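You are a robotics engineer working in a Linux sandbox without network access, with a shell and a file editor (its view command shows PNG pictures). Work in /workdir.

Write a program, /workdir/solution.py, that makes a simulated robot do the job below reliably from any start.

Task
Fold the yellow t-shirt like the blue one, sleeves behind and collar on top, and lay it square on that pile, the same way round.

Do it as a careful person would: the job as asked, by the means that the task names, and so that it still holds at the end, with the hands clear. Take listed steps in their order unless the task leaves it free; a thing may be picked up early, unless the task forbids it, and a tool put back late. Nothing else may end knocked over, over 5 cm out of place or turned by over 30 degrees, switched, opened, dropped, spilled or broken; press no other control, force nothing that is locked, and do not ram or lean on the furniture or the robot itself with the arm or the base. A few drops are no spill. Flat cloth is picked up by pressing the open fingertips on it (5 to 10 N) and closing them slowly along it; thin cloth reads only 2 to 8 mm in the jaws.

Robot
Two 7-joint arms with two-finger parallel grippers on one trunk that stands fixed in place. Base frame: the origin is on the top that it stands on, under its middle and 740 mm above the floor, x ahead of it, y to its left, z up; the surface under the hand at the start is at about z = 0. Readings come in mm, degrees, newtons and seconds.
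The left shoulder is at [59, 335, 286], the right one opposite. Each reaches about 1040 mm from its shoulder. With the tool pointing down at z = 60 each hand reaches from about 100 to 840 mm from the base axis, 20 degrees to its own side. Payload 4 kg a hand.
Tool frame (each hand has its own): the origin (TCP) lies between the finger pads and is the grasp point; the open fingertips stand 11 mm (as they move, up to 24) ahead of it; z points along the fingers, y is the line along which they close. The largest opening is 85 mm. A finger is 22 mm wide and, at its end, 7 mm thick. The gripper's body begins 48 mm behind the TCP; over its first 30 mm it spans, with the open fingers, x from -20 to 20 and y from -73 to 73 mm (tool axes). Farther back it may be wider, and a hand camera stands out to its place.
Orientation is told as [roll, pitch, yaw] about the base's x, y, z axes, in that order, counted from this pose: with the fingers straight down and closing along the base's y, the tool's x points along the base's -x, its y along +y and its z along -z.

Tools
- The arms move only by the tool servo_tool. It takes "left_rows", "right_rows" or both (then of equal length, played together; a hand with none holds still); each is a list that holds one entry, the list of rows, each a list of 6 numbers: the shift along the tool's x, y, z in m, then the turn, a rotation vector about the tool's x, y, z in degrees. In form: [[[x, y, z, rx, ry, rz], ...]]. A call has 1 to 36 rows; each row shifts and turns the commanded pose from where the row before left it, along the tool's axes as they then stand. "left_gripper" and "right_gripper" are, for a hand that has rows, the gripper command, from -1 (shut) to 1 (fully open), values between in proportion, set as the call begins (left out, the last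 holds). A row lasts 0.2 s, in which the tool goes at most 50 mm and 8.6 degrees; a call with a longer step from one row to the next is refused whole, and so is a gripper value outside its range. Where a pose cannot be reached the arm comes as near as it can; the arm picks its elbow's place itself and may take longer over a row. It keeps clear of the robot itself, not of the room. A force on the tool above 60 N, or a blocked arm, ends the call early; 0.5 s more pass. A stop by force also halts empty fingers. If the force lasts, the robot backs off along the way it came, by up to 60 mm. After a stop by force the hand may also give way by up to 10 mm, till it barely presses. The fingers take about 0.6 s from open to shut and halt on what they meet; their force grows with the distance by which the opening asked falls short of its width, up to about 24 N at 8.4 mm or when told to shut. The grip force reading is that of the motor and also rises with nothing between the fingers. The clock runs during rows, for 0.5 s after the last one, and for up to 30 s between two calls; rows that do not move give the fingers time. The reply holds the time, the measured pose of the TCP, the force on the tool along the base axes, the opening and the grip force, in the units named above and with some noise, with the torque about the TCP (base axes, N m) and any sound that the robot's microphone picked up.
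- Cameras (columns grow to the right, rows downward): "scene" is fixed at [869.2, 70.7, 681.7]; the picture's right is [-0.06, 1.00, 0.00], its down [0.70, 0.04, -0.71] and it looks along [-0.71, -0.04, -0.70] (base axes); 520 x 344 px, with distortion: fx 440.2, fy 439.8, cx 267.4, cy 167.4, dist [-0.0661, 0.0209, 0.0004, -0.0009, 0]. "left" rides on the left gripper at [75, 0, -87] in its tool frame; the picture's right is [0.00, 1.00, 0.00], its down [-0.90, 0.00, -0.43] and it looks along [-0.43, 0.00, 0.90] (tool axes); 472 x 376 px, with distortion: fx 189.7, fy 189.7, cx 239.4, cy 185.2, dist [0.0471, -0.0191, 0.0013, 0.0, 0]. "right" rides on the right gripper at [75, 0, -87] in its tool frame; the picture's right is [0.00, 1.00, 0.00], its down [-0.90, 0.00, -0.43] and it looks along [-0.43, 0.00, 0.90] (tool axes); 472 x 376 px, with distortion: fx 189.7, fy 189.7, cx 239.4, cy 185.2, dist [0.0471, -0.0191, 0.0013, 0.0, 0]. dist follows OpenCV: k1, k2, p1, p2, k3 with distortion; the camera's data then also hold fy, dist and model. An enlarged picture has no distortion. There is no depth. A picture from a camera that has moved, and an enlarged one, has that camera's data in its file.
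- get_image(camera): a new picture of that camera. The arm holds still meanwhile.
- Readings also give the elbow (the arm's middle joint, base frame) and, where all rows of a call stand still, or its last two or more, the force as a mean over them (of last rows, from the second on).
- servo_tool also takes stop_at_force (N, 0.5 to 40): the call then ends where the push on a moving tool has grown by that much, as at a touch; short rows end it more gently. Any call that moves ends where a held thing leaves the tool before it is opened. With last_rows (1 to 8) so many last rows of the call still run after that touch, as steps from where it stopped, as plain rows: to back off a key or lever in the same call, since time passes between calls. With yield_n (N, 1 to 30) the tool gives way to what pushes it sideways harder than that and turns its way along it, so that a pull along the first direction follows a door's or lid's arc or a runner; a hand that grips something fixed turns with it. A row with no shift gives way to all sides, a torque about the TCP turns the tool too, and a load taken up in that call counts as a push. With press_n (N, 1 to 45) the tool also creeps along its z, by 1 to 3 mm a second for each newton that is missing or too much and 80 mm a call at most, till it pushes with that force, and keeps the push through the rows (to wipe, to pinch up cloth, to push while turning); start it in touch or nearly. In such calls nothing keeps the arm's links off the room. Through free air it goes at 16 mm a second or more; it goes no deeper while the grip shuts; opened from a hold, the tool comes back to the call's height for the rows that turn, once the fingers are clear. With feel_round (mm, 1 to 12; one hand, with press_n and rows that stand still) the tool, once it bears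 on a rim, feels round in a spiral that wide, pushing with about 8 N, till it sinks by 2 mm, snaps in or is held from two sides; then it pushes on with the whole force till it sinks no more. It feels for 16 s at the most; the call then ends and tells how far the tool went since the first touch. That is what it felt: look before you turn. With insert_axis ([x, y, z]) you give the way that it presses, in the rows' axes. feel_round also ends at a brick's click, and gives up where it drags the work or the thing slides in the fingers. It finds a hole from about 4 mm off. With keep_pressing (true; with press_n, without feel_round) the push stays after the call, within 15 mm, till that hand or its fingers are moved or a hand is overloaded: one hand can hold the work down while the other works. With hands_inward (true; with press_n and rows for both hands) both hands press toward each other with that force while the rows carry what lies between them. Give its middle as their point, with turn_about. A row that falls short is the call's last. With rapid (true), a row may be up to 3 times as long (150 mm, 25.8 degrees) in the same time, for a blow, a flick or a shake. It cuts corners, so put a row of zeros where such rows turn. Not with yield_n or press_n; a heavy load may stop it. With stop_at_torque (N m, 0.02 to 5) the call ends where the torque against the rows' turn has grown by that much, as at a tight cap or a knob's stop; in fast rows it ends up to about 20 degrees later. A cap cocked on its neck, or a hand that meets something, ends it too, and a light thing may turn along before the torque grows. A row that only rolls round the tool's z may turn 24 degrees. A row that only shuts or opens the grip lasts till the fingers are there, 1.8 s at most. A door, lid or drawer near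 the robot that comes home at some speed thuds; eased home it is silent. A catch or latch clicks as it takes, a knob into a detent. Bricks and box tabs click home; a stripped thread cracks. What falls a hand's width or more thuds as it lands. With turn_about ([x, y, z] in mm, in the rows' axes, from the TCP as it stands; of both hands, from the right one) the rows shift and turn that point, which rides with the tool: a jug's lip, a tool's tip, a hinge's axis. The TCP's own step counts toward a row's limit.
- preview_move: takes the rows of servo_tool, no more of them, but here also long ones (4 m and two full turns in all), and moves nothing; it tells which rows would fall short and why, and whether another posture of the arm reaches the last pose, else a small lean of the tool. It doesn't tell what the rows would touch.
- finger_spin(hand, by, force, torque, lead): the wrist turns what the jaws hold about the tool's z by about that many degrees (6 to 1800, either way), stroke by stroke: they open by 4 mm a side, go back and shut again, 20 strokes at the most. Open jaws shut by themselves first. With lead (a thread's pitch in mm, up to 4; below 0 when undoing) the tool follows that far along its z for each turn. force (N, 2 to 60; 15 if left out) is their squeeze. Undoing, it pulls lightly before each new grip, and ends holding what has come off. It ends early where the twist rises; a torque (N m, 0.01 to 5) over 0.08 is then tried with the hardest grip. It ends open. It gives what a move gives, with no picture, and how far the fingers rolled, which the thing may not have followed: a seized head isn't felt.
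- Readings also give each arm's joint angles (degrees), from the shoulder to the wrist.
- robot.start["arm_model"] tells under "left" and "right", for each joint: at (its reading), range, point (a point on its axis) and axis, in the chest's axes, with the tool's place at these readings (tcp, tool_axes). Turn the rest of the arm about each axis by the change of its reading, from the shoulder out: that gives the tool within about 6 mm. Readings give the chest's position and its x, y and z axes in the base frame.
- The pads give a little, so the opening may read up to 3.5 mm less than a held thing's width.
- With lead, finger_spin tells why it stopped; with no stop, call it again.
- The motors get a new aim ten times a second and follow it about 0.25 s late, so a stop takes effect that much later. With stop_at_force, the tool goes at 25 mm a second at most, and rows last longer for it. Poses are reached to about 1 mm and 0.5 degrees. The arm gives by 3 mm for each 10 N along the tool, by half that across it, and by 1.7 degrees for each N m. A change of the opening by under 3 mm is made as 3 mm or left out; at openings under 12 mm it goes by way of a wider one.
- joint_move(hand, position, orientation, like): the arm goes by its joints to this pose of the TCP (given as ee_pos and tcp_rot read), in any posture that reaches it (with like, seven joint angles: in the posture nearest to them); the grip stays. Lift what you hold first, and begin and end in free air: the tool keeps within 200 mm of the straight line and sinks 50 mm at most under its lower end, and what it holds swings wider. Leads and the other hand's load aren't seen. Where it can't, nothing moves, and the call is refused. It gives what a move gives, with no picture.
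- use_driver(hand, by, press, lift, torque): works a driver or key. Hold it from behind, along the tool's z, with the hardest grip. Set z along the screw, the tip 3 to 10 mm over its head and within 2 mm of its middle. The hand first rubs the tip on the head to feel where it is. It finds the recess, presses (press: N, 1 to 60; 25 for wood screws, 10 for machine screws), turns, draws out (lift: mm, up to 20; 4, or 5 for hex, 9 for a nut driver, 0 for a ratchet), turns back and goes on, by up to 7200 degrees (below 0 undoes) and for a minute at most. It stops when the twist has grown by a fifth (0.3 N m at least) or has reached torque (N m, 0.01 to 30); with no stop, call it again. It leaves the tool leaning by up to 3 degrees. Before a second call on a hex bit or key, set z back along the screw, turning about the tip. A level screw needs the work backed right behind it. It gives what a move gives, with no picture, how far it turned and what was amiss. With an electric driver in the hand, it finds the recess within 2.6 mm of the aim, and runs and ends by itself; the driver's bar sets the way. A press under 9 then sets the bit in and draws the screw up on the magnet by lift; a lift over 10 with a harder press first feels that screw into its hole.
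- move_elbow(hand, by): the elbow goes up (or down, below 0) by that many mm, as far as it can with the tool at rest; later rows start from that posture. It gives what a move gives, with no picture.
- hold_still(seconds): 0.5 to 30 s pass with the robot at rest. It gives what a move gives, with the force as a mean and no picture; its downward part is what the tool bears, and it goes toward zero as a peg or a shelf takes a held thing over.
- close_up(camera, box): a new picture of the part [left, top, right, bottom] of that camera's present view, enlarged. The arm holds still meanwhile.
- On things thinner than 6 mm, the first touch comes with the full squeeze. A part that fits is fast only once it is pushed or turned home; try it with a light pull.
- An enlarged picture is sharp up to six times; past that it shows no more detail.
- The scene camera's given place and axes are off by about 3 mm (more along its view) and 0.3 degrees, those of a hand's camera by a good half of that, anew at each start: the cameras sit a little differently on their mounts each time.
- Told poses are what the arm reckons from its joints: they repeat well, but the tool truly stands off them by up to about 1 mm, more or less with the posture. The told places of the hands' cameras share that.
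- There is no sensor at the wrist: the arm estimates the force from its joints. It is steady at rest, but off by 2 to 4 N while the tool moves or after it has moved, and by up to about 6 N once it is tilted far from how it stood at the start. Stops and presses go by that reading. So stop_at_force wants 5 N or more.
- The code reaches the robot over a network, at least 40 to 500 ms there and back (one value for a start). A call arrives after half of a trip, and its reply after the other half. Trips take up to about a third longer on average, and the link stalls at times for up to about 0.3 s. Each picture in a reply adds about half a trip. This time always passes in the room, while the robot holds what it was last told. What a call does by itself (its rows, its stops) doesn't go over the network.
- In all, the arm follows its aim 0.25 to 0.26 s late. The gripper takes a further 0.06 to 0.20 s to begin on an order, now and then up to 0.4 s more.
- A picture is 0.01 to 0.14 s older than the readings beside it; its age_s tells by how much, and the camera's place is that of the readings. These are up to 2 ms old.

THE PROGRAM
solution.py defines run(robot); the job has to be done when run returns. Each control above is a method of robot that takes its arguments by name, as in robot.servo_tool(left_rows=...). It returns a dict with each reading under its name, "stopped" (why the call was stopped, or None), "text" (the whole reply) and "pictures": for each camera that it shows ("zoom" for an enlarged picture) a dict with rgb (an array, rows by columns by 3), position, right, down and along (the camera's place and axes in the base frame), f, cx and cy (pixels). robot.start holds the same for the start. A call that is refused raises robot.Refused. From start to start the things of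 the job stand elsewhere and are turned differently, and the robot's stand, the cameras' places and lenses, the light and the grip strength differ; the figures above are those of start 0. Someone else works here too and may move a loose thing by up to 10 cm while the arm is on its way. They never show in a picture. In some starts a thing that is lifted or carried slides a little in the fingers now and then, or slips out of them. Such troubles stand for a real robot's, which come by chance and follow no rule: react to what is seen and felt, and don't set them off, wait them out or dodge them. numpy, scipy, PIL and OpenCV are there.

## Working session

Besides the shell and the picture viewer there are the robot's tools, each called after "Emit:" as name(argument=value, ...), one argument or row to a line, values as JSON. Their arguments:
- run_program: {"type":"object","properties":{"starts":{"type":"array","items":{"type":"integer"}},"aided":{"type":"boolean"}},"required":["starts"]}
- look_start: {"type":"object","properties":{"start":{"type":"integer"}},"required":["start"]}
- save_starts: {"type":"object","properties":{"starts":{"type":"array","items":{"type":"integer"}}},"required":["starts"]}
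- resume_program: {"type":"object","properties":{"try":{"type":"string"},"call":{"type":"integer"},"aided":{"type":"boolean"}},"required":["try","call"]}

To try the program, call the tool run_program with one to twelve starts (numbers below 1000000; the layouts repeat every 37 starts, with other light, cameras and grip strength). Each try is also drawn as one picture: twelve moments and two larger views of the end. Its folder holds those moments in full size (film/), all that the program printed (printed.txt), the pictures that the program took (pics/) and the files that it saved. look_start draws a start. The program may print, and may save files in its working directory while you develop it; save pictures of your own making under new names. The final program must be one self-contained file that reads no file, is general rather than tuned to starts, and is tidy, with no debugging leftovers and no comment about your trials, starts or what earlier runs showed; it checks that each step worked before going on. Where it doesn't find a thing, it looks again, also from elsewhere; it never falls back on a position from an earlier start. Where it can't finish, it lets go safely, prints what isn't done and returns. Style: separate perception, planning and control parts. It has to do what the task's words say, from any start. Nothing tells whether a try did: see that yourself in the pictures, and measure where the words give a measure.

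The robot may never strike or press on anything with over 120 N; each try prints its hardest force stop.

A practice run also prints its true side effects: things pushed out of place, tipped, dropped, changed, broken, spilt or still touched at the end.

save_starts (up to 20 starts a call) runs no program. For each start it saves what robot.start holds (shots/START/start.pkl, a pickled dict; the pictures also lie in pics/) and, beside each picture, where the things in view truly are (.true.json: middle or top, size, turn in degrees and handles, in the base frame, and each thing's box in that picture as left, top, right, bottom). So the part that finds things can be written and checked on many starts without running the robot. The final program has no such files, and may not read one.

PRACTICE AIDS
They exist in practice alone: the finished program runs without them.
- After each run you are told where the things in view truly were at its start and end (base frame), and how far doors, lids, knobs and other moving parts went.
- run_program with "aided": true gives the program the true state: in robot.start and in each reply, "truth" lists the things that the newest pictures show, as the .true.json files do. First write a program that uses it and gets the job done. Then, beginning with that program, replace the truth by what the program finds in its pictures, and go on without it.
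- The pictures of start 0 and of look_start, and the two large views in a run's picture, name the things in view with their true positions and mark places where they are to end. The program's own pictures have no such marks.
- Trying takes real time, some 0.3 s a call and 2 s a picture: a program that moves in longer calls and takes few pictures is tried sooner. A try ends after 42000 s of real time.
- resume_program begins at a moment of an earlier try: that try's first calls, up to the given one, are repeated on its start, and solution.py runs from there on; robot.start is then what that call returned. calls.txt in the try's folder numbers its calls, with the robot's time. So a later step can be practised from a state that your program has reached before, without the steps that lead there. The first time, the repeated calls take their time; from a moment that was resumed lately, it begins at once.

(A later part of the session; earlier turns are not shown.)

```bash
cd /workdir; cat dev/base.py dev/kin.py
```

```text
import time, json, pickle
_LOG=open('log.txt','w',buffering=1)
_print=print
def print(*a): _print(*a,file=_LOG)
import numpy as np, cv2
from scipy.spatial.transform import Rotation as Rot
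R0=np.diag([-1.,1.,-1.]); RD=np.diag([1.,-1.,-1.])
SH={'left':np.array([59.,335.]),'right':np.array([59.,-335.])}
HANDS=('left','right')
def rpy2R(r): return Rot.from_euler('xyz',r,degrees=True).as_matrix()@R0
def toR(q):
    return Rot.from_rotvec([q[5],-q[4],0],degrees=True).as_matrix()@Rot.from_euler('z',q[3],degrees=True).as_matrix()@RD
def toQ(h,p,R,j7):
    z=R[:,2]; a=np.degrees(np.arccos(np.clip(-z[2],-1,1))); n=np.hypot(z[0],z[1]); l=z[:2]/n*a if n>1e-6 else np.zeros(2)
    x=Rot.from_rotvec([l[1],-l[0],0],degrees=True).as_matrix().T@R[:,0]; psi=np.degrees(np.arctan2(x[1],x[0]))
    d=p[:2]-SH[h]; az=np.degrees(np.arctan2(d[1],d[0])); g=az+(-j7 if h=='left' else j7)
    psi+=360*round((g-psi)/360)
    return np.array([*p,psi,*l])
class Bot:
    def __init__(s,robot):
        s.r=robot; s.last=robot.start; s.n=0
        s.cmd={h:s.pose(h) for h in HANDS}
    def pose(s,h): return toQ(h,np.array(s.last[h+'_ee_pos'],float),rpy2R(s.last[h+'_tcp_rot']),s.last[h+'_joint angles'][6])
    def call(s,name,**k):
        t=time.time(); o=getattr(s.r,name)(**k); s.n+=1
        if 'left_ee_pos' in o:
            s.last=o
            print('#',s.n,name,'%.1fs'%(time.time()-t),'clock',o.get('clock'),'rows',len(k.get('left_rows',k.get('right_rows',[[]]))[0]),'stop',o.get('stopped'),*[ f"{h[0]} {np.round(s.pose(h)).astype(int).tolist()} z{o[h+'_ee_pos'][2]} F{o[h+'_ft_force']} w{o[h+'_width']} g{o[h+'_grasp_force']}" for h in HANDS if h+'_rows' in k or name!='servo_tool'])
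            ex=[l for l in o['text'].split('\n') if not l.startswith(('left_','right_','chest','clock','left joints','right joints'))]
            if ex: print('    TEXT',ex)
        else: print('#',s.n,name,'%.1fs'%(time.time()-t),k.get('camera'))
        return o
    def go(s,*ways,grip={},rapid=False,**k):
        """ways: dicts with left/right 6-vectors and step / n"""
        hs=[h for h in HANDS if any(h in w for w in ways)]; cur={h:s.cmd[h].copy() for h in hs}; P={h:[] for h in hs}
        for w in ways:
            T={h:np.array(w.get(h,cur[h]),float) for h in hs}; N=w.get('n',1)
            for h in hs:
                d=T[h]-cur[h]; N=max(N,int(np.ceil(np.linalg.norm(d[:3])/w.get('step',100 if rapid else 48))),int(np.ceil(np.linalg.norm(d[3:])/w.get('turn',20 if rapid else 7.5))))
            for h in hs: P[h]+=[cur[h]+(T[h]-cur[h])*(i+1)/N for i in range(N)]
            cur=T
        if rapid: k['rapid']=True
        for a in range(0,len(P[hs[0]]),36):
            kw=dict(k)
            for h in hs:
                q=s.cmd[h]; rows=[]
                for t in P[h][a:a+36]:
                    R=toR(q); rows.append([float(v) for v in(*(R.T@(t[:3]-q[:3])/1000),*Rot.from_matrix(R.T@toR(t)).as_rotvec(degrees=True))]); q=t
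                kw[h+'_rows']=[rows]
                if h in grip: kw[h+'_gripper']=float(np.clip(grip[h]/42.5-1,-1,1))
            o=s.call('servo_tool',**kw)
            for h in hs:
                s.cmd[h]=P[h][a:a+36][-1]
                if o['stopped'] or 'press_n' in k or np.linalg.norm(s.cmd[h][:3]-s.pose(h)[:3])>10: s.cmd[h]=s.pose(h)
            if o['stopped']: break
        return o
    def at(s,h,**k):
        q=s.cmd[h].copy()
        for n,v in k.items():
            if n[0]=='d': q[['x','y','z','psi','lx','ly'].index(n[1:])]+=v
            else: q[['x','y','z','psi','lx','ly'].index(n)]=v
        return q
    def both(s,**k):
        o={n:k.pop(n) for n in('step','n','turn') if n in k}
        return dict({h:s.at(h,**k) for h in HANDS},**o)
    def pic(s,c):
        o=s.call('get_image',camera=c); p=o['pictures'][c]; p['truth']=o.get('truth'); return p
    def zoom(s,c,box):
        return s.call('close_up',camera=c,box=[int(v) for v in box])['pictures']['zoom']
def thing(truth,n): return next((t for t in truth or [] if n in t['name']),None)
def Y(b,src=None):
    t=thing((src or b.last).get('truth'),'yellow'); print('   Y',t and {k:t[k] for k in t if k not in('name','corners','box')}); return t
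def G(w): return {'left':w,'right':w}
def key(robot): return round(float(robot.start['pictures']['scene']['position'][0]))
def project(p,X):
    d=X-np.asarray(p['position']); z=d@np.asarray(p['along']); zz=np.where(z>1,z,1)
    x=d@np.asarray(p['right'])/zz; y=d@np.asarray(p['down'])/zz
    r2=x*x+y*y
    if 'dist' in p:
        k1,k2,p1,p2,k3=p['dist']; g=1+k1*r2+k2*r2*r2+k3*r2**3
        x,y=x*g+2*p1*x*y+p2*(r2+2*x*x),y*g+p1*(r2+2*y*y)+2*p2*x*y
    u=x*p['f']+p['cx']; v=y*p.get('fy',p['f'])+p['cy']
    bad=(z<=1)|(r2>2.8)
    return np.where(bad,-99,u),np.where(bad,-99,v)
def outline(p,z=4):
    xs=np.arange(50,900,1.5); ys=np.arange(-450,600,1.5)
    X=np.stack([*np.meshgrid(xs,ys,indexing='ij'),np.full((len(xs),len(ys)),z)],-1).astype(float)
    u,v=project(p,X); im=cv2.remap(p['rgb'],u.astype('f4'),v.astype('f4'),cv2.INTER_LINEAR).astype('f4')
    im=cv2.GaussianBlur(im,(0,0),1.0); r,g,b=im[...,0],im[...,1],im[...,2]
    m=((g-b)>0.6*(r-b))&((r-b)>0.4*r)&(r>50)
    m=cv2.morphologyEx(m.astype('u1'),cv2.MORPH_OPEN,np.ones((3,3)))
    c=max(cv2.findContours(m,cv2.RETR_EXTERNAL,cv2.CHAIN_APPROX_NONE)[0],key=cv2.contourArea)[:,0,::-1]
    return c*1.5+[50,-450]
def unit(v): v=np.array(v,float); return v/np.linalg.norm(v)
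def ang(v): return np.degrees(np.arctan2(v[1],v[0]))
def near(a,ref,per=360): return a+per*round((ref-a)/per)
def Q(h,p,H,psi,lean=(0,0)):
    """fingertip at p, H; adds the lean needed for reach"""
    lean=np.array(lean,float)
    for _ in range(40):
        z=toR([0,0,0,psi,*lean])[:,2]; w=np.array([*p,H])-z*334-[*SH[h],286]; r=np.linalg.norm(w)
        if r>715: lean+=unit(w[:2])
        elif r<275: lean-=unit(w[:2])
        else: break
    return np.array([*(np.array([*p,H])-z*24),psi,*lean])

# ---- arm model (poses: fingertip x, y, height, camera heading, lean x, lean y)
SHOULDER={'left':np.array([59.,335.,286.]),'right':np.array([59.,-335.,286.])}
UPPER,FORE,HAND,TIP=421.,314.,310.,24.
LO=np.array([-175,-126,-175,2,-175,-117,-175.]); HI=np.array([175,126,175,145,175,117,175.]); SOFT=np.array([30,20,30,7,30,14,25.])
def nrm(v): return np.sqrt((v*v).sum(-1,keepdims=True))
def dot(a,b): return (a*b).sum(-1,keepdims=True)
def un(v): return v/np.maximum(nrm(v),1e-9)
def axes(q):
    psi=np.radians(q[...,3]); l=np.radians(q[...,4:6]); a=nrm(l); d=l/np.maximum(a,1e-9)
    z=np.concatenate([d*np.sin(a),-np.cos(a)],-1); h=np.stack([np.cos(psi),np.sin(psi)],-1); k=dot(h,d)
    x=np.concatenate([h+d*k*(np.cos(a)-1),k*np.sin(a)],-1)
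    return x,np.cross(z,x),z
def limb(h,q,swivel=0.):
    x,y,z=axes(q); W=q[...,:3]-z*(HAND+TIP); S=SHOULDER[h]; r=nrm(W-S); d=(W-S)/r
    up=un(np.array([0,0,1.])-d*d[...,2:]); s=np.radians(swivel); up=up*np.cos(s)+np.cross(d,up)*np.sin(s); rr=np.clip(r,120,UPPER+FORE-1)
    a=(UPPER**2-FORE**2+rr**2)/(2*rr); E=S+d*a+up*np.sqrt(np.maximum(UPPER**2-a*a,0))
    return dict(x=x,y=y,z=z,W=W,E=E,r=r[...,0],bend=np.degrees(np.arccos(np.clip(dot(un(W-E),z)[...,0],-1,1))))
def azim(h,q): return np.degrees(np.arctan2(q[...,1]-SHOULDER[h][1],q[...,0]-SHOULDER[h][0]))
def reach(h,q,level=None,step=1.):
    d=un(q[...,:2]-SHOULDER[h][:2])
    if level is not None:
        psi=np.radians(q[...,3]); c=np.stack([np.cos(psi),np.sin(psi)],-1); c=c*np.where(dot(c,d)<0,-1,1); d=np.where(level[...,None],c,d)
    t=np.arange(-40,61,step); Q_=np.repeat(q[...,None,:],len(t),-2); Q_[...,4:6]+=d[...,None,:]*t[:,None]
    L=limb(h,Q_); bad=np.maximum(L['r']-712,0)+np.maximum(280-L['r'],0)+3*np.maximum(L['bend']-102,0)+5*np.maximum(nrm(Q_[...,4:6])[...,0]-62,0)
    i=np.argmin(bad+0.1*abs(t),-1)[...,None]
    return np.take_along_axis(Q_,i[...,None],-2)[...,0,:],np.take_along_axis(bad,i,-1)[...,0]*0.3+(abs(t[i[...,0]])/30)**2
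def joints(h,q,swivel=0.):
    L=limb(h,q,swivel); up=un(L['E']-SHOULDER[h]); f=un(L['W']-L['E']); a4=un(np.cross(up,f)); Z=np.array([0,0,1.]); z=L['z']
    sa=lambda a,b,n:np.degrees(np.arctan2(dot(np.cross(a,b),n),dot(a,b)))
    a2=un(np.cross(Z,up)); a2=a2*np.where(dot(a2,a4)<0,-1,1); a6=un(np.cross(f,z)); a6=a6*np.where(dot(a6,a4)<-.3,-1,1)
    return np.concatenate([sa(np.array([0,1.,0]),a2,Z),sa(Z,up,a2),sa(a2,a4,up),sa(up,f,a4),sa(a4,a6,f),sa(f,z,a6),sa(a6,-L['y'],z)],-1)
SIGN={'left':np.array([-1,1,1,1,1,1,1.]),'right':np.array([1,1,-1,1,-1,1,-1.])}
def forward(h,j):
    c,s=np.cos(np.radians(j))[...,None],np.sin(np.radians(j))[...,None]; x,y,z=(np.zeros(j.shape[:-1]+(3,))+e for e in np.eye(3)); p=x*0+SHOULDER[h]; P=[];A=[]
    for i in range(7):
        if i==3: p=p+z*UPPER
        if i==5: p=p+z*FORE
        ci,si=c[...,i,:],s[...,i,:]; P.append(p); A.append(y if i%2 else z)
        if i%2: z,x=z*ci+x*si,x*ci-z*si
        else: x,y=x*ci+y*si,y*ci-x*si
    return p+z*(HAND+TIP),(-x,-y,z),np.stack(P,-2),np.stack(A,-2)
def follow(h,j,path):
    """joint angles (options, poses, 7) as the arm follows the path (options, poses, 6) with the least joint motion"""
    out=[]
    for i in range(path.shape[-2]):
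        q=path[...,i,:]; goal=axes(q)
        for _ in range(2):
            p,ax,P,A=forward(h,j); e=np.concatenate([(q[...,:3]-p)/1000,sum(np.cross(a,g) for a,g in zip(ax,goal))/2],-1)
            J=np.concatenate([np.cross(A,(p[...,None,:]-P)/1000),A],-1)
            j=j+np.degrees(J@np.linalg.solve(np.swapaxes(J,-1,-2)@J+1e-4*np.eye(6),e[...,None]))[...,0]
        out.append(j)
    return np.stack(out,-2)
RAD=np.array([52,50,50,50,46,46,46,46,46,46,42,34,22,22,16.])
SLACK=np.array([8,15,22,30,25,20,12,6,5,4,3,3,3,3,3.])
def balls(h,E,W,T,x,y,z):
    S=SHOULDER[h]
    return np.stack([S+(E-S)*.25,S+(E-S)*.5,S+(E-S)*.75,E,E+(W-E)*.25,E+(W-E)*.5,E+(W-E)*.75,W,W+z*80,W+z*150,W+z*215,T-z*125+x*75,T-z*75+y*40,T-z*75-y*40,T-z*20],-2)
def over(gap,soft): return (np.maximum(1-gap/soft,0)**2*4+np.maximum(-gap,0)*.3)
def solo(B):
    c=over(nrm(B[...,:2])[...,0]-RAD-25,SLACK+15).max(-1)
    for g in HANDS:
        d=B[...,8:,:]-SHOULDER[g]; d[...,2]=np.maximum(d[...,2]-20,0)
        c=c+over(nrm(d)[...,0]-RAD[8:]-50,20).max(-1)
    return c+over(B[...,:14,2]-RAD[:14]*.8,np.r_[[120]*7,[8]*7]).max(-1)
def pair(A,B):
    g=nrm(A[...,:,None,:]-B[...,None,:,:])[...,0]-RAD[:,None]-RAD
    return over(g,SLACK[:,None]+SLACK+8).max((-1,-2))
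SWIVELS=np.array([-50,-25,0,25,50.])
def variants(h,path,level,sub):
    Q_=[];C=[]
    for flip in(0,180):
        q=path.copy(); q[:,3]+=flip; e=q[:,3]-np.degrees(np.unwrap(np.radians(azim(h,q))))
        q[:,3]-=360*np.round((e.max()+e.min())/720); q,c=reach(h,q,level); Q_+=[q]*len(SWIVELS); C+=[c.max()/2+c.mean()/2]*len(SWIVELS)
    Q_=np.array(Q_); sw=np.tile(SWIVELS,2); i=np.minimum(sub.astype(int),len(path)-1); k=np.minimum(i+1,len(path)-1); f=(sub-i)[:,None]; D=Q_[:,i]*(1-f)+Q_[:,k]*f
    J=follow(h,joints(h,Q_[:,0],sw[:,None]),D); T,ax,P,A=forward(h,J); B=balls(h,P[...,3,:],P[...,5,:],T,*ax)
    c=solo(B)+over(np.minimum(J-LO,HI-J),SOFT).max(-1)+over(abs(J[...,5]),15)*.5+np.maximum(abs(np.diff(J,axis=1,prepend=J[:,:1])).max(-1)-25,0)*.1
    return Q_,J,B,c+(np.array(C)+(sw/80)**2)[:,None]
def solve(paths,nlevel=0):
    """paths: one or two arrays of poses -> cost, {hand: poses}, {hand: joints at the first pose}"""
    level=np.arange(len(paths[0]))<nlevel; best=[]
    d=np.max([np.maximum(nrm(np.diff(p[:,:3],axis=0))/60,nrm(np.diff(p[:,3:],axis=0))/14)[:,0] for p in paths],0)
    sub=np.concatenate([[0]]+[i+np.arange(1,int(n)+2)/(int(n)+1) for i,n in enumerate(d)])
    if len(paths)==1:
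        for h in HANDS:
            Q_,J,B,c=variants(h,paths[0],level,sub); c=c.max(-1); i=c.argmin(); best.append((c[i],{h:Q_[i]},{h:J[i]}))
    else:
        for a,b in(paths,paths[::-1]):
            L,R=variants('left',a,level,sub),variants('right',b,level,sub)
            c=(L[3][:,None]+R[3][None]+pair(L[2][:,None],R[2][None])).max(-1); i,k=np.unravel_index(c.argmin(),c.shape)
            best.append((c[i,k],dict(left=L[0][i],right=R[0][k]),dict(left=L[1][i],right=R[1][k])))
    return min(best,key=lambda t:t[0])
def tcp(q): q=np.array(q,float); q[:3]-=axes(q)[2]*TIP; return q
def tip(q): q=np.array(q,float); q[:3]+=axes(q)[2]*TIP; return q
PARK={'left':np.array([330,480,300,0,0,0.]),'right':np.array([330,-480,300,0,0,0.])}
def ways(P,a=0,z=None,**k): return [dict({h:tcp(P[h][i]) for h in P},**k) for i in range(len(next(iter(P.values()))))[a:z]]
def jmove(b,h,q,j=None):
    j=joints(h,q) if j is None else j; t=tcp(q)
    if abs(j*SIGN[h]-b.last[h+'_joint angles']).max()<4 and np.linalg.norm(t[:3]-b.pose(h)[:3])<3: return True
    try: b.call('joint_move',hand=h,position=t[:3].tolist(),orientation=Rot.from_matrix(toR(t)@R0).as_euler('xyz',degrees=True).tolist(),like=(j*SIGN[h]).tolist())
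    except b.r.Refused as e: print('   REFUSED',h,str(e)[:200]); return False
    b.cmd[h]=b.pose(h); b.cmd[h][3]=near(b.cmd[h][3],q[3])
    off=abs(j*SIGN[h]-b.last[h+'_joint angles']).max()
    if off>12: print('   posture off',off,j*SIGN[h],b.last[h+'_joint angles'])
    return not b.last['stopped']
def shape(h,j): T,ax,P,A=forward(h,j); return balls(h,P[...,3,:],P[...,5,:],T,*ax)
def travel(b,goal,J={}):
    goal={**PARK,**goal}; J={h:J[h] if h in J else joints(h,goal[h]) for h in HANDS}; now={h:np.array(b.last[h+'_joint angles'])*SIGN[h] for h in HANDS}
    t=np.linspace(0,1,12)[1:,None]; sweep={h:shape(h,now[h]+(J[h]-now[h])*t) for h in HANDS}
    cost=lambda a,c:max(pair(sweep[a],shape(c,now[c])).max(),pair(sweep[c],shape(a,J[a])).max())
    a,c=min((HANDS,HANDS[::-1]),key=lambda o:cost(*o)); print('   order',a,'%.1f'%cost(a,c))
    if cost(a,c)<3 and jmove(b,a,goal[a],J[a]) and jmove(b,c,goal[c],J[c]): return
    for h in(a,c,a): jmove(b,h,PARK[h])
    for h in(a,c): jmove(b,h,goal[h],J[h])
def pose(p,H,psi,lean=(0,0)): return np.array([*p,H,psi,*lean],float)
def perp(v): return np.array([-v[1],v[0]])
def dirv(a): return np.array([np.cos(np.radians(a)),np.sin(np.radians(a))])
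def held(c,a,half,H,l=0):
    """two poses on a line across direction a (closing along a), leaning back against a"""
    d=dirv(a); return [pose(c+perp(d)*s*half,H,a+90,-d*l) for s in((1,-1) if half else(0,))]
def tracks(K): return [np.array([k[i] for k in K]) for i in range(len(K[0]))]
def act(b,name,paths,w=34,step=35,rel=30,sweep=None,mid=None):
    """paths begin with the pinch pose"""
    def full(p):
        e=p[-1]; z=np.r_[axes(e)[2],0,0,0]
        out=[e-z*1,e-z*3,e-z*6,e-z*25,e-z*55] if sweep is None else [e+[0,0,d,0,0,0]+np.r_[sweep*f,0,0,0,0] for f,d in((0,-1),(.05,-2),(.4,-3),(1,-3),(1.1,25))]
        top=out[-1]*[1,1,1,1,.5,.5]; top[2]=e[2]+160
        return np.array([p[0]+[0,0,150,0,0,0],p[0]+[0,0,30,0,0,0],*p,*out,top])
    c,P,J=solve([full(p) for p in paths],3); print('==',name,'cost %.1f'%c)
    travel(b,{h:P[h][0] for h in P},{h:J[h][0] for h in J})
    b.go(*ways(P,1,2,step=60),*ways(P,2,3,step=15),grip=G(w),rapid=True)
    up=lambda dz:{h:tcp(P[h][2]+[0,0,dz,0,0,0]) for h in P}
    r=max(0,(w-34)/6)
    b.go(*[up(dz) for dz in(-.5+r/2,-1+r,-.5+r,r,.5+r)],grip=G(0))
    if mid: b.go(*ways(P,3,3+mid,step=step,turn=12),rapid=True); Y(b); b.pic('scene')
    b.go(*ways(P,3+(mid or 0),-6,step=step,turn=12),rapid=True)
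    b.go(*ways(P,-6,None,step=75),grip=G(rel),rapid=True)
    print('   joints off',[int(abs(J[h][-1]*SIGN[h]-b.last[h+'_joint angles']).max()) for h in J])
def look(b,c,name):
    h='left'; q=reach(h,pose(np.array(c)+[0,-5],410,90,(0,8)))[0]
    travel(b,dict(left=q))
    p=b.pic(h); t=Y(b,p); z=b.zoom(h,[85,0,395,247]); pickle.dump(z,open(f'v_{name}.pkl','wb'))
    return t,outline(z)
```

```bash
cd /workdir; cat dev/f1.py; cat dev/fake.py; cat tmp/dry/t.py; cat dev/views.py dev/lg2.sh dev/warp.py dev/sv.py dev/mont.py
```

```text
def run(robot):
    b=Bot(robot)
    V={1251:(0,8,40,84,'two',40,45),683:(1,8,40,75,'one',40,45),912:(2,14,20,84,'two',55,20),810:(3,4,55,84,'two',34,30)}[key(robot)]
    hm,ins,sl,hu,fin,cw,cl=V; _print(V)
    b.go(dict(left=[422,180,200,90,0,-8],right=[488,-100,200,-90,0,8]),rapid=True,grip=G(34))
    T=dict(left=([422,131],2,90,(0,-8)),right=([488,-57],1,-90,(0,8)))
    b.go({h:Q(h,t[0],t[1]+35,*t[2:]) for h,t in T.items()},dict({h:Q(h,t[0],t[1]+1.5,*t[2:]) for h,t in T.items()},step=15),rapid=True)
    b.go({h:b.cmd[h] for h in T},grip=G(0),press_n=7)
    b.go(b.both(dz=100),dict(left=[420,215,420,90,0,-20],right=[420,-215,420,-90,0,20],step=80),
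         dict(left=[620,160,380,90,0,-15],right=[620,-310,380,-90,0,15],step=60),dict(left=[600,160,310,90,0,-15],right=[600,-310,310,-90,0,15],step=60),
         dict(left=[340,160,35,90,0,-10],right=[340,-310,35,-90,-5,5],step=48),rapid=True)
    b.go(b.both(n=2),b.both(dz=150,step=60),rapid=True,grip=G(30))
    t=Y(b,b.pic('scene')) or Y(b,b.pic('left'))
    c=np.array(t['own_corners'][:2])[:,:2]; m=c.mean(0); n=perp(unit(c[0]-c[1])); n*=np.sign(n@(t['centre'][:2]-m)); a=near(ang(n),180)
    si,hi,rot,hl=[(6,4,0,0),(6,12,90,0),(4,0,0,0),(4,8,45,0)][hm]
    half=np.linalg.norm(c[0]-c[1])/2-si; hh=156-max(si,10 if rot else 7)
    Pf=np.array([260,-40.]); d=dirv(180)
    K=[held(m+n*hi,a,half,0),held(m+n*38,a,min(half,hh),100),held(np.array([560,-40.]),180,hh,460),held(Pf-d*445,180,hh,455),held(Pf-d*420,180,hh,410),held(Pf-d*180,180,hh,215),held(Pf,180,hh,8,hl)]
    P=tracks(K); P[0][:,3]-=rot; P[1][:,3]+=rot
    act(b,'hem',P,step=55,sweep=d*30)
    C=(455,-40)
    t,o=look(b,C,'b')
    c=np.array(t['own_corners'][:2])[:,:2]; v=unit(c.mean(0)-t['neck'][:2]); u=perp(v)
    O=c.mean(0); ov=(o-O)@v; ou=(o-O)@u; k=(ov<-40)&(ov>-220); O=O+u*(ou[k].max()+ou[k].min())/2+v*ov.min()
    for sg in(1,-1):
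        ou=(o-O)@u*sg; ov=(o-O)@v; U=u*sg; ae=92
        S=o[np.argmax(ou-0.36*ov-999*(ov>230))]; S=S-U*(ins+4)+v*8
        Hc=o[np.argmax(ou+ov)]; Hc=Hc-U*(ins-2)-v*11
        def arc(p,ae):
            u0=(p-O)@U; u1=2*ae-u0+9; R=(u0-u1)/2
            return np.array([pose(p,0,ang(U)+90)]+[pose(p-U*R*(1-np.cos(f)),np.sin(f)*R*.85+f/np.pi*16,ang(U)+90,U*sl*(f/np.pi)**1.5) for f in np.radians([25,50,75,100,125,145,165,180])])
        print('sleeve',(S-O)@U,(S-O)@v,'hem',(Hc-O)@U,(Hc-O)@v)
        act(b,'side',[arc(S,ae),arc(Hc,ae-5)],step=45,rel=24)
        if sg==1: t,o=look(b,C,'c1')
    t,o=look(b,C,'c')
    ou=(o-O)@u; ov=(o-O)@v; k=ov>ov.max()-50; u0=(ou[k].max()+ou[k].min())/2; half=(ou[k].max()-ou[k].min())/2-(94-hu)
    vh=np.median(ov[(ov>ov.max()-25)&(abs(ou-u0)<half)]); v0=ov.min(); print('strip',u0,half,vh,v0)
    p=vh-6; e=2*(v0+229)-p+16; R=(p-e)/2; a=ang(-v)
    K=[held(O+u*u0+v*p,a,half,0)]+[held(O+u*u0*(1-f/np.pi)+v*(p-R*(1-np.cos(f))),a,half,np.sin(f)*R*.7+f/np.pi*24,sl*(f/np.pi)**1.5) for f in np.radians([20,40,60,80,100,120,140,160,180])]
    act(b,'half',tracks(K),step=48,rel=24)
    t,o=look(b,(520,-40),'d')
    ou=(o-O)@u; ov=(o-O)@v; k=ov>ov.max()-50; u0=(ou[k].max()+ou[k].min())/2; half=(ou[k].max()-ou[k].min())/2-20 if fin=='two' else 0
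    vf=np.median(ov[(ov>ov.max()-20)&(abs(ou-u0)<70)]); print('pack',u0,half,vf,ov.min())
    yaw=np.radians(64); pv=np.array([np.sin(yaw),-np.cos(yaw)]); PO=np.array([540,350])-pv*114; pa=near(ang(pv),a); F=O+u*u0+v*vf; z=42
    K=[held(F-v*(cw/2-8),a,half,1),held(F-v*25,a,half,60),held(F-v*90,a,half,180),held(F-v*190,a,half,280),held((F-v*190+PO)/2,(a+pa)/2,half,300),held(PO-pv*30,pa,half,z+245)]
    K+=[held(PO+pv*s,pa,half,z+H,l*cl) for s,H,l in[(-25,205,0),(40,190,0.1),(125,125,.4),(185,60,.8),(213,16,1)]]
    act(b,'carry',tracks(K),w=cw,step=40,rel=30,mid=6)
    look(b,(520,350),'e'); b.pic('scene')
    travel(b,dict(left=reach('left',pose([400,150],130,50,dirv(50)*50))[0])); b.zoom('left',[100,30,380,253])
"""dry run: a robot that only tracks poses and replays pictures"""
import sys,pickle,numpy as np
from scipy.spatial.transform import Rotation as Rot
class Fake:
    class Refused(Exception): pass
    def __init__(s,start):
        s.start=start; R0=np.diag([-1.,1,-1]); s.R0=R0; s.t=0
        s.p={h:np.array(start[h+'_ee_pos'],float) for h in('left','right')}; s.R={h:Rot.from_euler('xyz',start[h+'_tcp_rot'],degrees=True).as_matrix()@R0 for h in s.p}
    def out(s):
        o=dict(s.start); o['text']=''; o['clock']=round(s.t,1)
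        for h in s.p: o[h+'_ee_pos']=s.p[h].round(1).tolist(); o[h+'_tcp_rot']=Rot.from_matrix(s.R[h]@s.R0).as_euler('xyz',degrees=True).tolist()
        return o
    def servo_tool(s,**k):
        m=3 if k.get('rapid') else 1
        for h in s.p:
            for r in k.get(h+'_rows',[[]])[0]:
                assert np.linalg.norm(r[:3])<=.05*m and np.linalg.norm(r[3:])<=8.6*m,r
                s.p[h]=s.p[h]+s.R[h]@r[:3]*1000; s.R[h]=s.R[h]@Rot.from_rotvec(r[3:],degrees=True).as_matrix()
        s.t+=.8+.2*len(k.get('left_rows',k.get('right_rows'))[0])
        return s.out()
    def hold_still(s,seconds): return s.out()
    def joint_move(s,hand,position,orientation,like):
        s.p[hand]=np.array(position); s.R[hand]=Rot.from_euler('xyz',orientation,degrees=True).as_matrix()@s.R0; s.start[hand+'_joint angles']=like; s.t+=3; return s.out()
import sys; sys.path[:0]=['/workdir','/workdir/dev']
import solution as S, numpy as np, pickle
from fake import Fake
f=Fake(pickle.load(open('/workdir/shots/37/start.pkl','rb')))
half=[(0,0),(52,0),(140,45),(200,80),(210,170),(158,178),(158,438),(0,438)]
def poly(h):
    P=np.array(h+[(-u,v) for u,v in h[::-1]],float); P=np.vstack([np.linspace(a,b,40) for a,b in zip(P,P[1:])]); return np.c_[675-P[:,1],-40+P[:,0]]
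st=[dict(centre=[412,-50,8],own_corners=[[611,-178,2],[571,116,2]]),dict(own_corners=[[237,-198,2],[237,118,2]],neck=[665,-40,2])]
n=[0]
def Y(b,src=None): n[0]+=1; return st[min(n[0]-1,1)]
S.Y=Y; outs=[poly(half),poly(half),poly([(0,0),(92,20),(92,438),(0,438)]),poly([(0,0),(92,20),(92,229),(0,229)]),0]
S.outline=lambda z:outs.pop(0); S.Bot.pic=lambda s,c:0; S.Bot.zoom=lambda s,c,b:0
S.run(f)
import sys,pickle,os; sys.path.insert(0,'dev')
from warp import *
def row(d,names,S=310):
    o=[]
    for n in names:
        f=f'{d}/v_{n}.pkl'; im=np.zeros((S,S,3),'u1')
        if os.path.exists(f):
            p=pickle.load(open(f,'rb'))
            im=(top(p,370,710,180,520,340/S,50) if n[0]=='e' else top(p,210,750,-300,240,540/S,4))[0][:S,:S].copy()
        cv2.putText(im,d.split('_')[-1][5:]+' '+n,(2,14),0,.5,(255,255,255)); o.append(im)
    return np.hstack(o)
cv2.imwrite('tmp/m.jpg',np.vstack([row(d,sys.argv[1].split(',')) for d in sys.argv[2:]])[...,::-1])
#!/bin/bash
# short log: events, grips, truth
for d in "$@"; do echo "--- $d"; python3 - $d <<'PY'
import sys,re
for l in open(sys.argv[1]+'/log.txt'):
    l=l.rstrip()
    if l.startswith('#'):
        if 'servo' in l and ('stop None' not in l): print(l[:250])
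        elif 'servo' in l and re.search(r'g(2|3)\d',l): print('   ',l.split()[1],*re.findall(r'F\[[^]]*, ([-\d.]+)\] (w[\d.]+)',l),end='')
        continue
    if 'order' in l: continue
    l=re.sub(r"[' ]|\.0\b","",l) if l.startswith('   Y') else re.sub(r'(\.\d)\d+',r'\1',l)
    print(l[:230].replace('own_corners','oc').replace('lies_open','op'))
PY
done | sed "s/'//g"
import numpy as np, cv2, pickle, json
def project(p,X):
    d=X-np.asarray(p['position']); z=d@np.asarray(p['along']); zz=np.where(z>1,z,1)
    x=d@np.asarray(p['right'])/zz; y=d@np.asarray(p['down'])/zz
    r2=x*x+y*y
    if 'dist' in p:
        k1,k2,p1,p2,k3=p['dist']; g=1+k1*r2+k2*r2*r2+k3*r2**3
        x,y=x*g+2*p1*x*y+p2*(r2+2*x*x),y*g+p1*(r2+2*y*y)+2*p2*x*y
    u=x*p['f']+p['cx']; v=y*p.get('fy',p['f'])+p['cy']
    bad=(z<=1)|(r2>2.8)
    return np.where(bad,-99,u),np.where(bad,-99,v)
def top(p,x0,x1,y0,y1,res,z=0):
    xs=np.arange(x0,x1,res); ys=np.arange(y0,y1,res)
    X=np.stack([*np.meshgrid(xs,ys,indexing='ij'),np.full((len(xs),len(ys)),z)],-1).astype(float)
    u,v=project(p,X); h,w=p['rgb'].shape[:2]
    return cv2.remap(p['rgb'],u.astype('f4'),v.astype('f4'),cv2.INTER_LINEAR),(u>=0)&(v>=0)&(u<w-1)&(v<h-1),u,v
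def load(f):
    p=json.load(open(f[:-4]+'.json')); p={k:(np.array(v) if isinstance(v,list) else v) for k,v in p.items()}
    p['rgb']=cv2.imread(f)[...,::-1].copy(); return p
import sys,pickle,glob; sys.path.insert(0,'dev')
from warp import *
tiles=[]
for d in sorted(glob.glob('runs/01[012]_start*')):
    n=int(d.split('start')[1]); P=pickle.load(open(d+'/P.pkl','rb'))
    if not(int(sys.argv[1])<=n%37<int(sys.argv[2])): continue
    r=5; acc=None
    for i in (3,2,1,0):
        im,ok,u,v=top(P[i],-500,1000,-900,900,r)
        ok&=v<250
        if acc is None: acc=np.zeros_like(im); best=np.full(ok.shape,1e9)
        s=np.where(ok,np.hypot(u-236,v-130),1e9); k=s<best; acc[k]=im[k]; best[k]=s[k]
    for c,rad in(((60,330),46),((60,-330),46),((0,0),40)): cv2.circle(acc,(int((c[1]+900)/r),int((c[0]+500)/r)),int(rad/r),(255,255,255),1)
    cv2.putText(acc,str(n%37),(2,14),0,.5,(255,255,255)); tiles.append(acc)
while len(tiles)%5: tiles.append(tiles[0]*0)
cv2.imwrite('tmp/m.jpg',np.vstack([np.hstack(tiles[i:i+5]) for i in range(0,len(tiles),5)])[...,::-1])
import sys,glob
from PIL import Image, ImageDraw
def mont(files,out,cols=3,scale=1.0):
    ims=[Image.open(f).convert('RGB') for f in files]
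    w=int(max(i.width for i in ims)*scale); h=int(max(i.height for i in ims)*scale)
    rows=(len(ims)+cols-1)//cols
    W=Image.new('RGB',(w*cols,h*rows))
    for k,(i,f) in enumerate(zip(ims,files)):
        i=i.resize((int(i.width*scale),int(i.height*scale)),Image.LANCZOS)
        d=ImageDraw.Draw(i); p=f.split('/'); lab=(p[1] if len(p)>2 else '')+' '+p[-1][:-4]
        d.rectangle([0,0,6*len(lab)+4,12],fill=(0,0,0)); d.text((2,0),lab,fill=(255,255,255))
        W.paste(i,(w*(k%cols),h*(k//cols)))
    W.save(out,quality=88)
if __name__=='__main__':
    mont(sys.argv[4:],sys.argv[1],int(sys.argv[2]),float(sys.argv[3]))
```

```bash
cd /workdir; ls runs/015_start37 runs/015_start37/pics; python3 dev/views.py b,c1,c,d,e runs/015_start37 runs/015_start111 runs/015_start74; cat runs/015_start37/log.txt | cut -c1-260 | head -90; cat shots/0/pics/000_scene.true.json
```

```text
runs/015_start37:
calls.txt
film
film.png
log.txt
pics
printed.txt
solution.py
v_b.pkl
v_c.pkl
v_c1.pkl
v_d.pkl
v_e.pkl

runs/015_start37/pics:
000_left.json
000_left.png
000_right.json
000_right.png
000_scene.json
000_scene.png
008_scene.json
008_scene.png
022_left.json
022_left.png
023_zoom.json
023_zoom.png
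036_left.json
036_left.png
037_zoom.json
037_zoom.png
050_left.json
050_left.png
051_zoom.json
051_zoom.png
064_left.json
064_left.png
065_zoom.json
065_zoom.png
073_scene.json
073_scene.png
079_left.json
079_left.png
080_zoom.json
080_zoom.png
081_scene.json
081_scene.png
084_zoom.json
084_zoom.png
# 1 servo_tool 3.6s clock 4.6 rows 14 stop None l [422, 180, 200, 90, 0, -8] z200.3 F[-1.1, -0.6, -0.3] w34.5 g0.1 r [488, -100, 200, -90, 0, 8] z200.1 F[-1.3, 0.6, -0.6] w34.5 g0.0
# 2 servo_tool 14.8s clock 7.4 rows 5 stop None l [422, 135, 27, 90, 0, -8] z27.2 F[1.4, 0.4, 0.0] w34.5 g0.1 r [488, -61, 27, -90, 0, 8] z26.7 F[-2.1, 1.2, -0.5] w34.5 g0.0
# 3 servo_tool 41.7s clock 9.5 rows 1 stop None l [422, 134, 26, 90, 0, -8] z26.3 F[-2.0, -0.8, 6.4] w6.1 g22.0 r [490, -60, 26, -90, 0, 8] z26.1 F[0.7, -1.3, 6.6] w3.2 g30.7
# 4 servo_tool 95.6s clock 14.7 rows 20 stop None l [338, 161, 32, 90, 0, -10] z31.8 F[1.4, -1.6, 1.5] w6.1 g21.8 r [336, -310, 32, -90, -5, 5] z31.6 F[-0.3, 2.2, -1.1] w3.2 g30.3
# 5 servo_tool 17.4s clock 17.0 rows 5 stop None l [340, 159, 182, 90, 0, -10] z181.7 F[1.2, 0.8, -0.5] w29.9 g0.1 r [338, -309, 182, -90, -5, 5] z181.6 F[0.0, 1.2, -2.8] w30.4 g0.0
# 6 get_image 0.7s scene
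   Y {'centre': [409.0, -67.0, 7.0], 'top_z': 27.0, 'own_corners': [[620.0, -180.0, 2.0], [558.0, 113.0, 2.0], [340.0, 139.0, 6.0], [332.0, -320.0, 1.0]], 'lies_open': 0.67, 'neck': [435.0, -92.0, 2.0]}
== hem cost 0.9
   order left 0.0
# 7 joint_move 5.4s clock 24.9 rows 0 stop None l [555, 106, 174, -78, 0, 0] z174.4 F[0.8, 0.9, -0.7] w29.9 g0.1 r [338, -310, 181, -90, -5, 5] z181.3 F[0.5, 1.0, -2.5] w30.4 g0.0
# 8 joint_move 3.7s clock 29.7 rows 0 stop None l [555, 106, 174, -78, 0, 0] z174.2 F[0.9, 0.8, -0.5] w29.6 g0.0 r [615, -175, 174, -78, 0, 0] z174.1 F[-1.2, -1.6, -2.9] w30.4 g0.0
# 9 servo_tool 5.4s clock 31.4 rows 5 stop None l [556, 106, 26, -78, 0, 0] z25.5 F[0.8, -0.5, 1.8] w33.9 g0.4 r [616, -175, 24, -78, 0, 0] z24.5 F[0.3, -1.2, -1.2] w34.5 g0.5
# 10 servo_tool 23.9s clock 33.5 rows 5 stop None l [556, 105, 26, -78, 0, 0] z26.4 F[0.2, 0.9, 3.1] w2.9 g30.6 r [616, -175, 25, -78, 0, 0] z25.3 F[-0.4, -0.3, 0.3] w2.3 g31.4
# 11 servo_tool 71.4s clock 39.4 rows 24 stop None l [259, 110, 32, -90, 0, 0] z32.0 F[-0.1, -0.5, 0.0] w2.9 g30.2 r [262, -187, 32, -90, -4, -3] z31.7 F[-0.2, 0.2, 0.7] w2.3 g30.8
# 12 servo_tool 19.1s clock 41.8 rows 7 stop None l [226, 109, 192, -90, 0, 0] z192.0 F[0.0, 2.1, -1.1] w29.6 g0.1 r [226, -188, 191, -90, 0, 0] z191.1 F[-0.9, 0.2, -1.8] w30.4 g0.1
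   joints off [4, 0]
   order left 0.0
# 13 joint_move 6.7s clock 51.4 rows 0 stop None l [452, -45, 434, 90, 9, 0] z433.6 F[-1.2, 1.2, 1.2] w29.6 g0.1 r [226, -188, 191, -90, 0, 0] z190.9 F[-1.0, 0.2, -1.8] w30.4 g0.0
# 14 joint_move 6.7s clock 60.3 rows 0 stop None l [452, -45, 434, 90, 9, 0] z433.6 F[-1.3, 1.3, 1.1] w29.6 g0.1 r [330, -480, 324, 0, 0, 0] z324.1 F[-0.8, 0.5, 0.5] w30.4 g0.0
   posture off 24.700000000000994 [-2.81492468e+01  2.66156542e-01 -9.95524331e-13  1.03176355e+02
  4.49256345e-15  7.65574882e+01  2.81492468e+01] [-4.6, -0.5, 24.7, 103.9, 0.2, 76.3, 29.2]
# 15 get_image 1.1s left
   Y {'centre': [449.0, -32.0, 3.0], 'top_z': 14.0, 'own_corners': [[229.0, -183.0, 11.0], [230.0, 120.0, 14.0], [564.0, 202.0, 1.0], [547.0, -275.0, 1.0]], 'lies_open': 0.98, 'neck': [648.0, -40.0, 2.0]}
# 16 close_up 0.7s left
sleeve 235.4901763522822 122.63764749504335 hem 148.99849911463915 425.08210559281133
== side cost 1.3
   order left 0.0
# 17 joint_move 3.1s clock 65.3 rows 0 stop None l [232, -176, 174, -1, 0, 0] z174.1 F[0.5, 0.5, -0.6] w29.6 g0.1 r [330, -480, 324, 0, 0, 0] z324.0 F[-0.8, 0.5, 0.5] w30.4 g0.1
# 18 joint_move 2.2s clock 68.1 rows 0 stop None l [232, -176, 174, -1, 0, 0] z174.2 F[0.4, 0.5, -0.7] w29.6 g0.1 r [533, -267, 174, -1, 0, 0] z174.4 F[0.1, 0.7, -0.2] w30.4 g0.1
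# 19 servo_tool 4.4s clock 69.8 rows 5 stop None l [232, -177, 26, -1, 0, 0] z25.5 F[-0.7, -0.4, 2.8] w33.6 g0.3 r [533, -269, 25, -1, 0, 0] z24.6 F[-1.1, 1.3, 2.7] w34.5 g0.1
# 20 servo_tool 28.0s clock 71.9 rows 5 stop None l [232, -176, 26, -1, 0, 0] z26.2 F[0.1, 1.5, 4.8] w2.3 g31.0 r [532, -268, 26, -1, 0, 0] z25.6 F[-1.2, 2.0, 3.0] w2.3 g30.8
# 21 servo_tool 65.9s clock 75.6 rows 14 stop None l [235, -48, 35, -1, -3, -35] z35.1 F[-1.9, -0.6, 0.5] w2.3 g30.7 r [536, 23, 35, -1, 4, -36] z34.6 F[0.3, -0.8, 0.8] w2.0 g30.9
# 22 servo_tool 19.2s clock 78.0 rows 7 stop None l [235, -17, 199, -1, -1, -20] z198.8 F[-1.2, 0.2, -0.6] w24.4 g0.1 r [538, 52, 199, -1, 1, -19] z199.1 F[-1.1, 1.0, -1.6] w24.1 g0.1
   joints off [1, 3]
   order right 0.0
# 23 joint_move 3.6s clock 82.5 rows 0 stop None l [236, -18, 198, -1, -1, -20] z198.3 F[-0.9, 0.4, -0.3] w24.4 g0.0 r [330, -480, 324, 0, 0, 0] z324.2 F[-0.3, -0.6, -0.9] w24.1 g0.0
# 24 joint_move 3.6s clock 87.4 rows 0 stop None l [451, -45, 434, 90, 9, 0] z434.0 F[0.2, 0.7, -1.2] w24.4 g0.1 r [330, -480, 324, 0, 0, 0] z324.1 F[-0.1, 0.6, -2.0] w24.1 g0.1
# 25 get_image 0.8s left
   Y {'centre': [445.0, -8.0, 5.0], 'top_z': 33.0, 'own_corners': [[229.0, -53.0, 18.0], [223.0, 109.0, 14.0], [556.0, 195.0, 1.0], [546.0, 17.0, 14.0]], 'lies_open': 0.72, 'neck': [642.0, -47.0, 2.0]}
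# 26 close_up 0.5s left
sleeve 222.2455960818369 115.91860312083209 hem 137.5008703814888 428.14419808228524
== side cost 0.1
   order left 0.0
# 27 joint_move 8.5s clock 100.8 rows 0 stop None l [234, 111, 174, -181, 0, 0] z174.3 F[-0.5, -1.8, -1.0] w24.4 g0.0 r [330, -480, 324, 0, 0, 0] z324.1 F[-0.1, 0.6, -2.0] w24.1 g0.0
# 28 joint_move 3.6s clock 105.8 rows 0 stop None l [234, 111, 174, -181, 0, 0] z174.3 F[-0.5, -1.8, -0.9] w24.4 g0.1 r [544, 190, 174, -1, 9, 0] z173.9 F[-1.6, 0.3, -0.3] w24.1 g0.0
# 29 servo_tool 4.2s clock 107.5 rows 5 stop None l [234, 110, 25, -181, 0, 0] z25.1 F[1.4, -1.0, 5.8] w34.8 g0.1 r [549, 189, 24, -1, 2, 0] z24.5 F[-1.6, 2.1, 1.9] w34.5 g0.7
# 30 servo_tool 30.5s clock 109.6 rows 5 stop None l [235, 109, 26, -181, 0, 0] z26.3 F[0.5, -2.6, 6.4] w2.3 g30.2 r [549, 189, 26, -1, 2, 0] z25.7 F[-2.5, 1.2, 2.1] w2.9 g30.8
# 31 servo_tool 45.5s clock 112.9 rows 13 stop None l [232, 3, 34, -181, 1, 40] z33.8 F[1.1, 2.2, 1.2] w2.3 g30.7 r [544, -77, 34, -1, 1, 40] z34.5 F[-3.0, 0.7, -2.1] w2.9 g30.7
# 32 servo_tool 18.7s clock 115.8 rows 7 stop None l [232, -25, 198, -181, 0, 20] z197.7 F[0.5, 0.6, -1.1] w24.4 g0.0 r [543, -107, 198, -1, 1, 20] z197.7 F[-1.6, -0.4, -1.8] w23.5 g0.1
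   joints off [1, 3]
   order left 0.0
# 33 joint_move 8.8s clock 127.8 rows 0 stop None l [452, -45, 434, 90, 9, 0] z433.7 F[0.2, 1.2, -1.7] w24.4 g0.0 r [543, -107, 198, -1, 1, 20] z197.8 F[-1.6, -0.4, -1.8] w23.5 g0.0
# 34 joint_move 2.9s clock 131.8 rows 0 stop None l [452, -45, 434, 90, 9, 0] z433.8 F[0.2, 1.0, -1.3] w24.4 g0.0 r [330, -480, 324, 0, 0, 0] z324.1 F[-1.4, -0.9, -0.5] w23.5 g0.0
# 35 get_image 0.6s left
   Y {'centre': [443.0, -28.0, 8.0], 'top_z': 34.0, 'own_corners': [[230.0, -36.0, 8.0], [225.0, 5.0, 16.0], [542.0, -66.0, 26.0], [544.0, 23.0, 9.0]], 'lies_open': 0.5, 'neck': [641.0, -40.0, 2.0]}
# 36 close_up 0.7s left
strip -3.6148458733256845 79.59711292123282 446.9615822435342 5.998762817295778
== half cost 1.2
   order left 0.0
# 37 joint_move 3.2s clock 136.8 rows 0 stop None l [221, 56, 174, 89, 0, 0] z174.1 F[-0.3, 1.2, -1.7] w24.4 g0.0 r [330, -480, 324, 0, 0, 0] z324.0 F[-1.5, -0.9, -0.6] w23.5 g0.1
# 38 joint_move 6.9s clock 146.5 rows 0 stop None l [221, 57, 174, 89, 0, 0] z174.0 F[-0.1, 0.9, -1.5] w24.4 g0.1 r [218, -102, 174, -91, 0, 0] z173.9 F[0.1, -1.1, 1.9] w23.5 g0.0
# 39 servo_tool 9.2s clock 148.2 rows 5 stop None l [221, 58, 26, 89, 0, 0] z26.4 F[0.4, 1.9, 6.8] w34.8 g0.8 r [218, -102, 26, -91, 0, 0] z25.9 F[-1.4, 0.4, 2.8] w33.9 g0.4
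# 40 servo_tool 31.9s clock 150.4 rows 5 stop None l [222, 57, 27, 89, 0, 0] z27.4 F[2.2, -0.8, 8.7] w3.2 g30.9 r [220, -101, 27, -91, 0, 1] z26.8 F[1.5, 0.8, 6.5] w2.3 g30.9
# 41 servo_tool 60.3s clock 154.8 rows 17 stop None l [624, 51, 45, 89, -20, -10] z45.0 F[-1.2, -0.8, -2.1] w3.2 g31.1 r [623, -117, 46, -91, -23, 8] z46.1 F[-1.0, 3.0, -1.1] w2.3 g30.3
# 42 servo_tool 26.1s clock 157.7 rows 7 stop None l [654, 49, 204, 89, -5, -7] z204.3 F[-0.5, 1.2, -0.6] w24.1 g0.1 r [653, -117, 207, -91, -10, 4] z207.4 F[-1.5, 2.3, 0.9] w24.4 g0.1
   joints off [5, 4]
   order left 0.0
# 43 joint_move 2.1s clock 160.4 rows 0 stop None l [516, -45, 434, 90, 12, -1] z433.8 F[0.8, 0.9, -1.0] w24.1 g0.0 r [653, -117, 207, -91, -10, 4] z207.3 F[-1.5, 2.2, 0.9] w24.4 g0.1
# 44 joint_move 5.8s clock 169.0 rows 0 stop None l [515, -44, 433, 90, 12, -1] z433.4 F[-0.2, 0.9, -2.0] w24.1 g0.2 r [330, -480, 324, 0, 0, 0] z323.8 F[0.9, 0.6, 0.2] w24.4 g0.0
# 45 get_image 1.2s left
   Y {'centre': [526.0, -29.0, 13.0], 'top_z': 36.0, 'own_corners': [[634.0, -53.0, 4.0], [639.0, 7.0, 5.0], [534.0, -65.0, 21.0], [533.0, 28.0, 7.0]], 'lies_open': 0.26, 'neck': [630.0, -37.0, 2.0]}
# 46 close_up 0.8s left
pack -1.45041771224642 73.23973084463857 231.81688550870524 12.87368902098878
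== carry cost 3.6
   order left 0.0
# 47 joint_move 2.7s clock 173.3 rows 0 stop None l [443, 44, 175, 89, 0, 0] z175.0 F[0.2, 0.4, -2.2] w24.1 g0.0 r [330, -480, 324, 0, 0, 0] z323.8 F[1.0, 0.6, 0.1] w24.4 g0.0
# 48 joint_move 4.6s clock 179.7 rows 0 stop None l [443, 44, 175, 89, 0, 0] z174.9 F[0.3, 0.3, -2.2] w24.1 g0.1 r [439, -103, 175, -91, 0, 0] z174.6 F[0.2, -0.2, -1.0] w24.4 g0.1
# 49 servo_tool 11.6s clock 181.4 rows 5 stop None l [443, 43, 29, 89, 1, 0] z28.9 F[1.7, -0.2, 7.4] w40.9 g0.4 r [441, -104, 28, -91, 0, 0] z28.2 F[-1.0, 1.8, 5.2] w40.9 g0.9
# 50 servo_tool 51.4s clock 183.6 rows 5 stop None l [444, 42, 31, 89, 1, 0] z31.2 F[1.5, 0.2, 10.0] w6.1 g30.8 r [442, -104, 30, -91, 0, 0] z30.4 F[0.6, 2.1, 7.4] w6.1 g30.6
# 51 servo_tool 99.9s clock 189.5 rows 26 stop None l [447, 476, 272, 64, 0, 0] z272.2 F[-1.0, -1.6, 0.0] w6.1 g30.9 r [381, 339, 268, -116, 7, 16] z268.2 F[0.3, -0.4, -1.5] w5.5 g31.0
   Y {'centre': [421.0, 409.0, 168.0], 'top_z': 271.0, 'own_corners': [[410.0, 358.0, 60.0], [453.0, 443.0, 59.0], [408.0, 372.0, 143.0], [441.0, 465.0, 144.0]], 'lies_open': 0.09, 'neck': [412.0, 403.0, 52.0]}
# 52 get_image 4.3s scene
# 53 servo_tool 54.7s clock 192.6 rows 10 stop None l [668, 363, 81, 64, -17, 22] z80.7 F[-0.8, -0.8, 2.3] w6.1 g29.9 r [603, 224, 74, -116, -16, 46] z74.0 F[-1.4, 3.5, -1.5] w5.2 g30.3
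# 54 servo_tool 25.3s clock 194.8 rows 7 stop None l [698, 351, 244, 64, -4, 10] z243.5 F[0.5, -0.1, 1.0] w29.6 g0.0 r [632, 211, 237, -116, 3, 32] z237.3 F[-1.4, -1.5, -1.0] w30.4 g0.0
   joints off [4, 2]
   order left 0.0
# 55 joint_move 1.9s clock 197.4 rows 0 stop None l [520, 342, 434, 90, 1, 8] z433.7 F[0.8, 0.4, -0.9] w29.9 g0.1 r [632, 211, 237, -116, 3, 32] z236.8 F[-0.9, -0.4, -2.2] w30.4 g0.1
# 56 joint_move 6.5s clock 206.5 rows 0 stop None l [520, 342, 434, 90, 1, 8] z433.5 F[0.9, 0.2, -0.7] w29.6 g0.1 r [330, -480, 324, 0, 0, 0] z324.1 F[-0.5, 0.4, -0.7] w30.4 g0.0
# 57 get_image 1.2s left
   Y {'centre': [567.0, 339.0, 59.0], 'top_z': 89.0, 'own_corners': [[475.0, 322.0, 46.0], [516.0, 424.0, 45.0], [535.0, 316.0, 70.0], [559.0, 408.0, 73.0]], 'lies_open': 0.25, 'neck': [463.0, 386.0, 43.0]}
{"time_s": 0.0, "things": [{"name": "yellow t-shirt", "centre": [473.0, 36.0, 31.0], "corners": [[537.0, -59.0, 7.0], [563.0, 46.0, 74.0], [408.0, 147.0, 2.0], [382.0, -21.0, 11.0]], "top_z": 104.0, "own_corners": [[505.0, 40.0, 2.0], [478.0, 53.0, 1.0], [419.0, 128.0, 1.0], [476.0, -69.0, 2.0]], "lies_open": 0.21, "neck": [427.0, 11.0, 2.0], "box": [194, 234, 324, 331]}, {"name": "folded blue t-shirt", "centre": [540.0, 350.0, 31.0], "size": [189.0, 229.0, 21.0], "yaw": 64.0, "tilt": 0, "foot_top_z": [21.0, 42.0], "box": [388, 256, 523, 349]}, {"name": "folded red t-shirt", "centre": [536.0, 356.0, 10.0], "size": [189.0, 229.0, 21.0], "yaw": 61.0, "tilt": 0, "foot_top_z": [-2.0, 22.0], "box": [516, 308, 523, 345]}]}
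```

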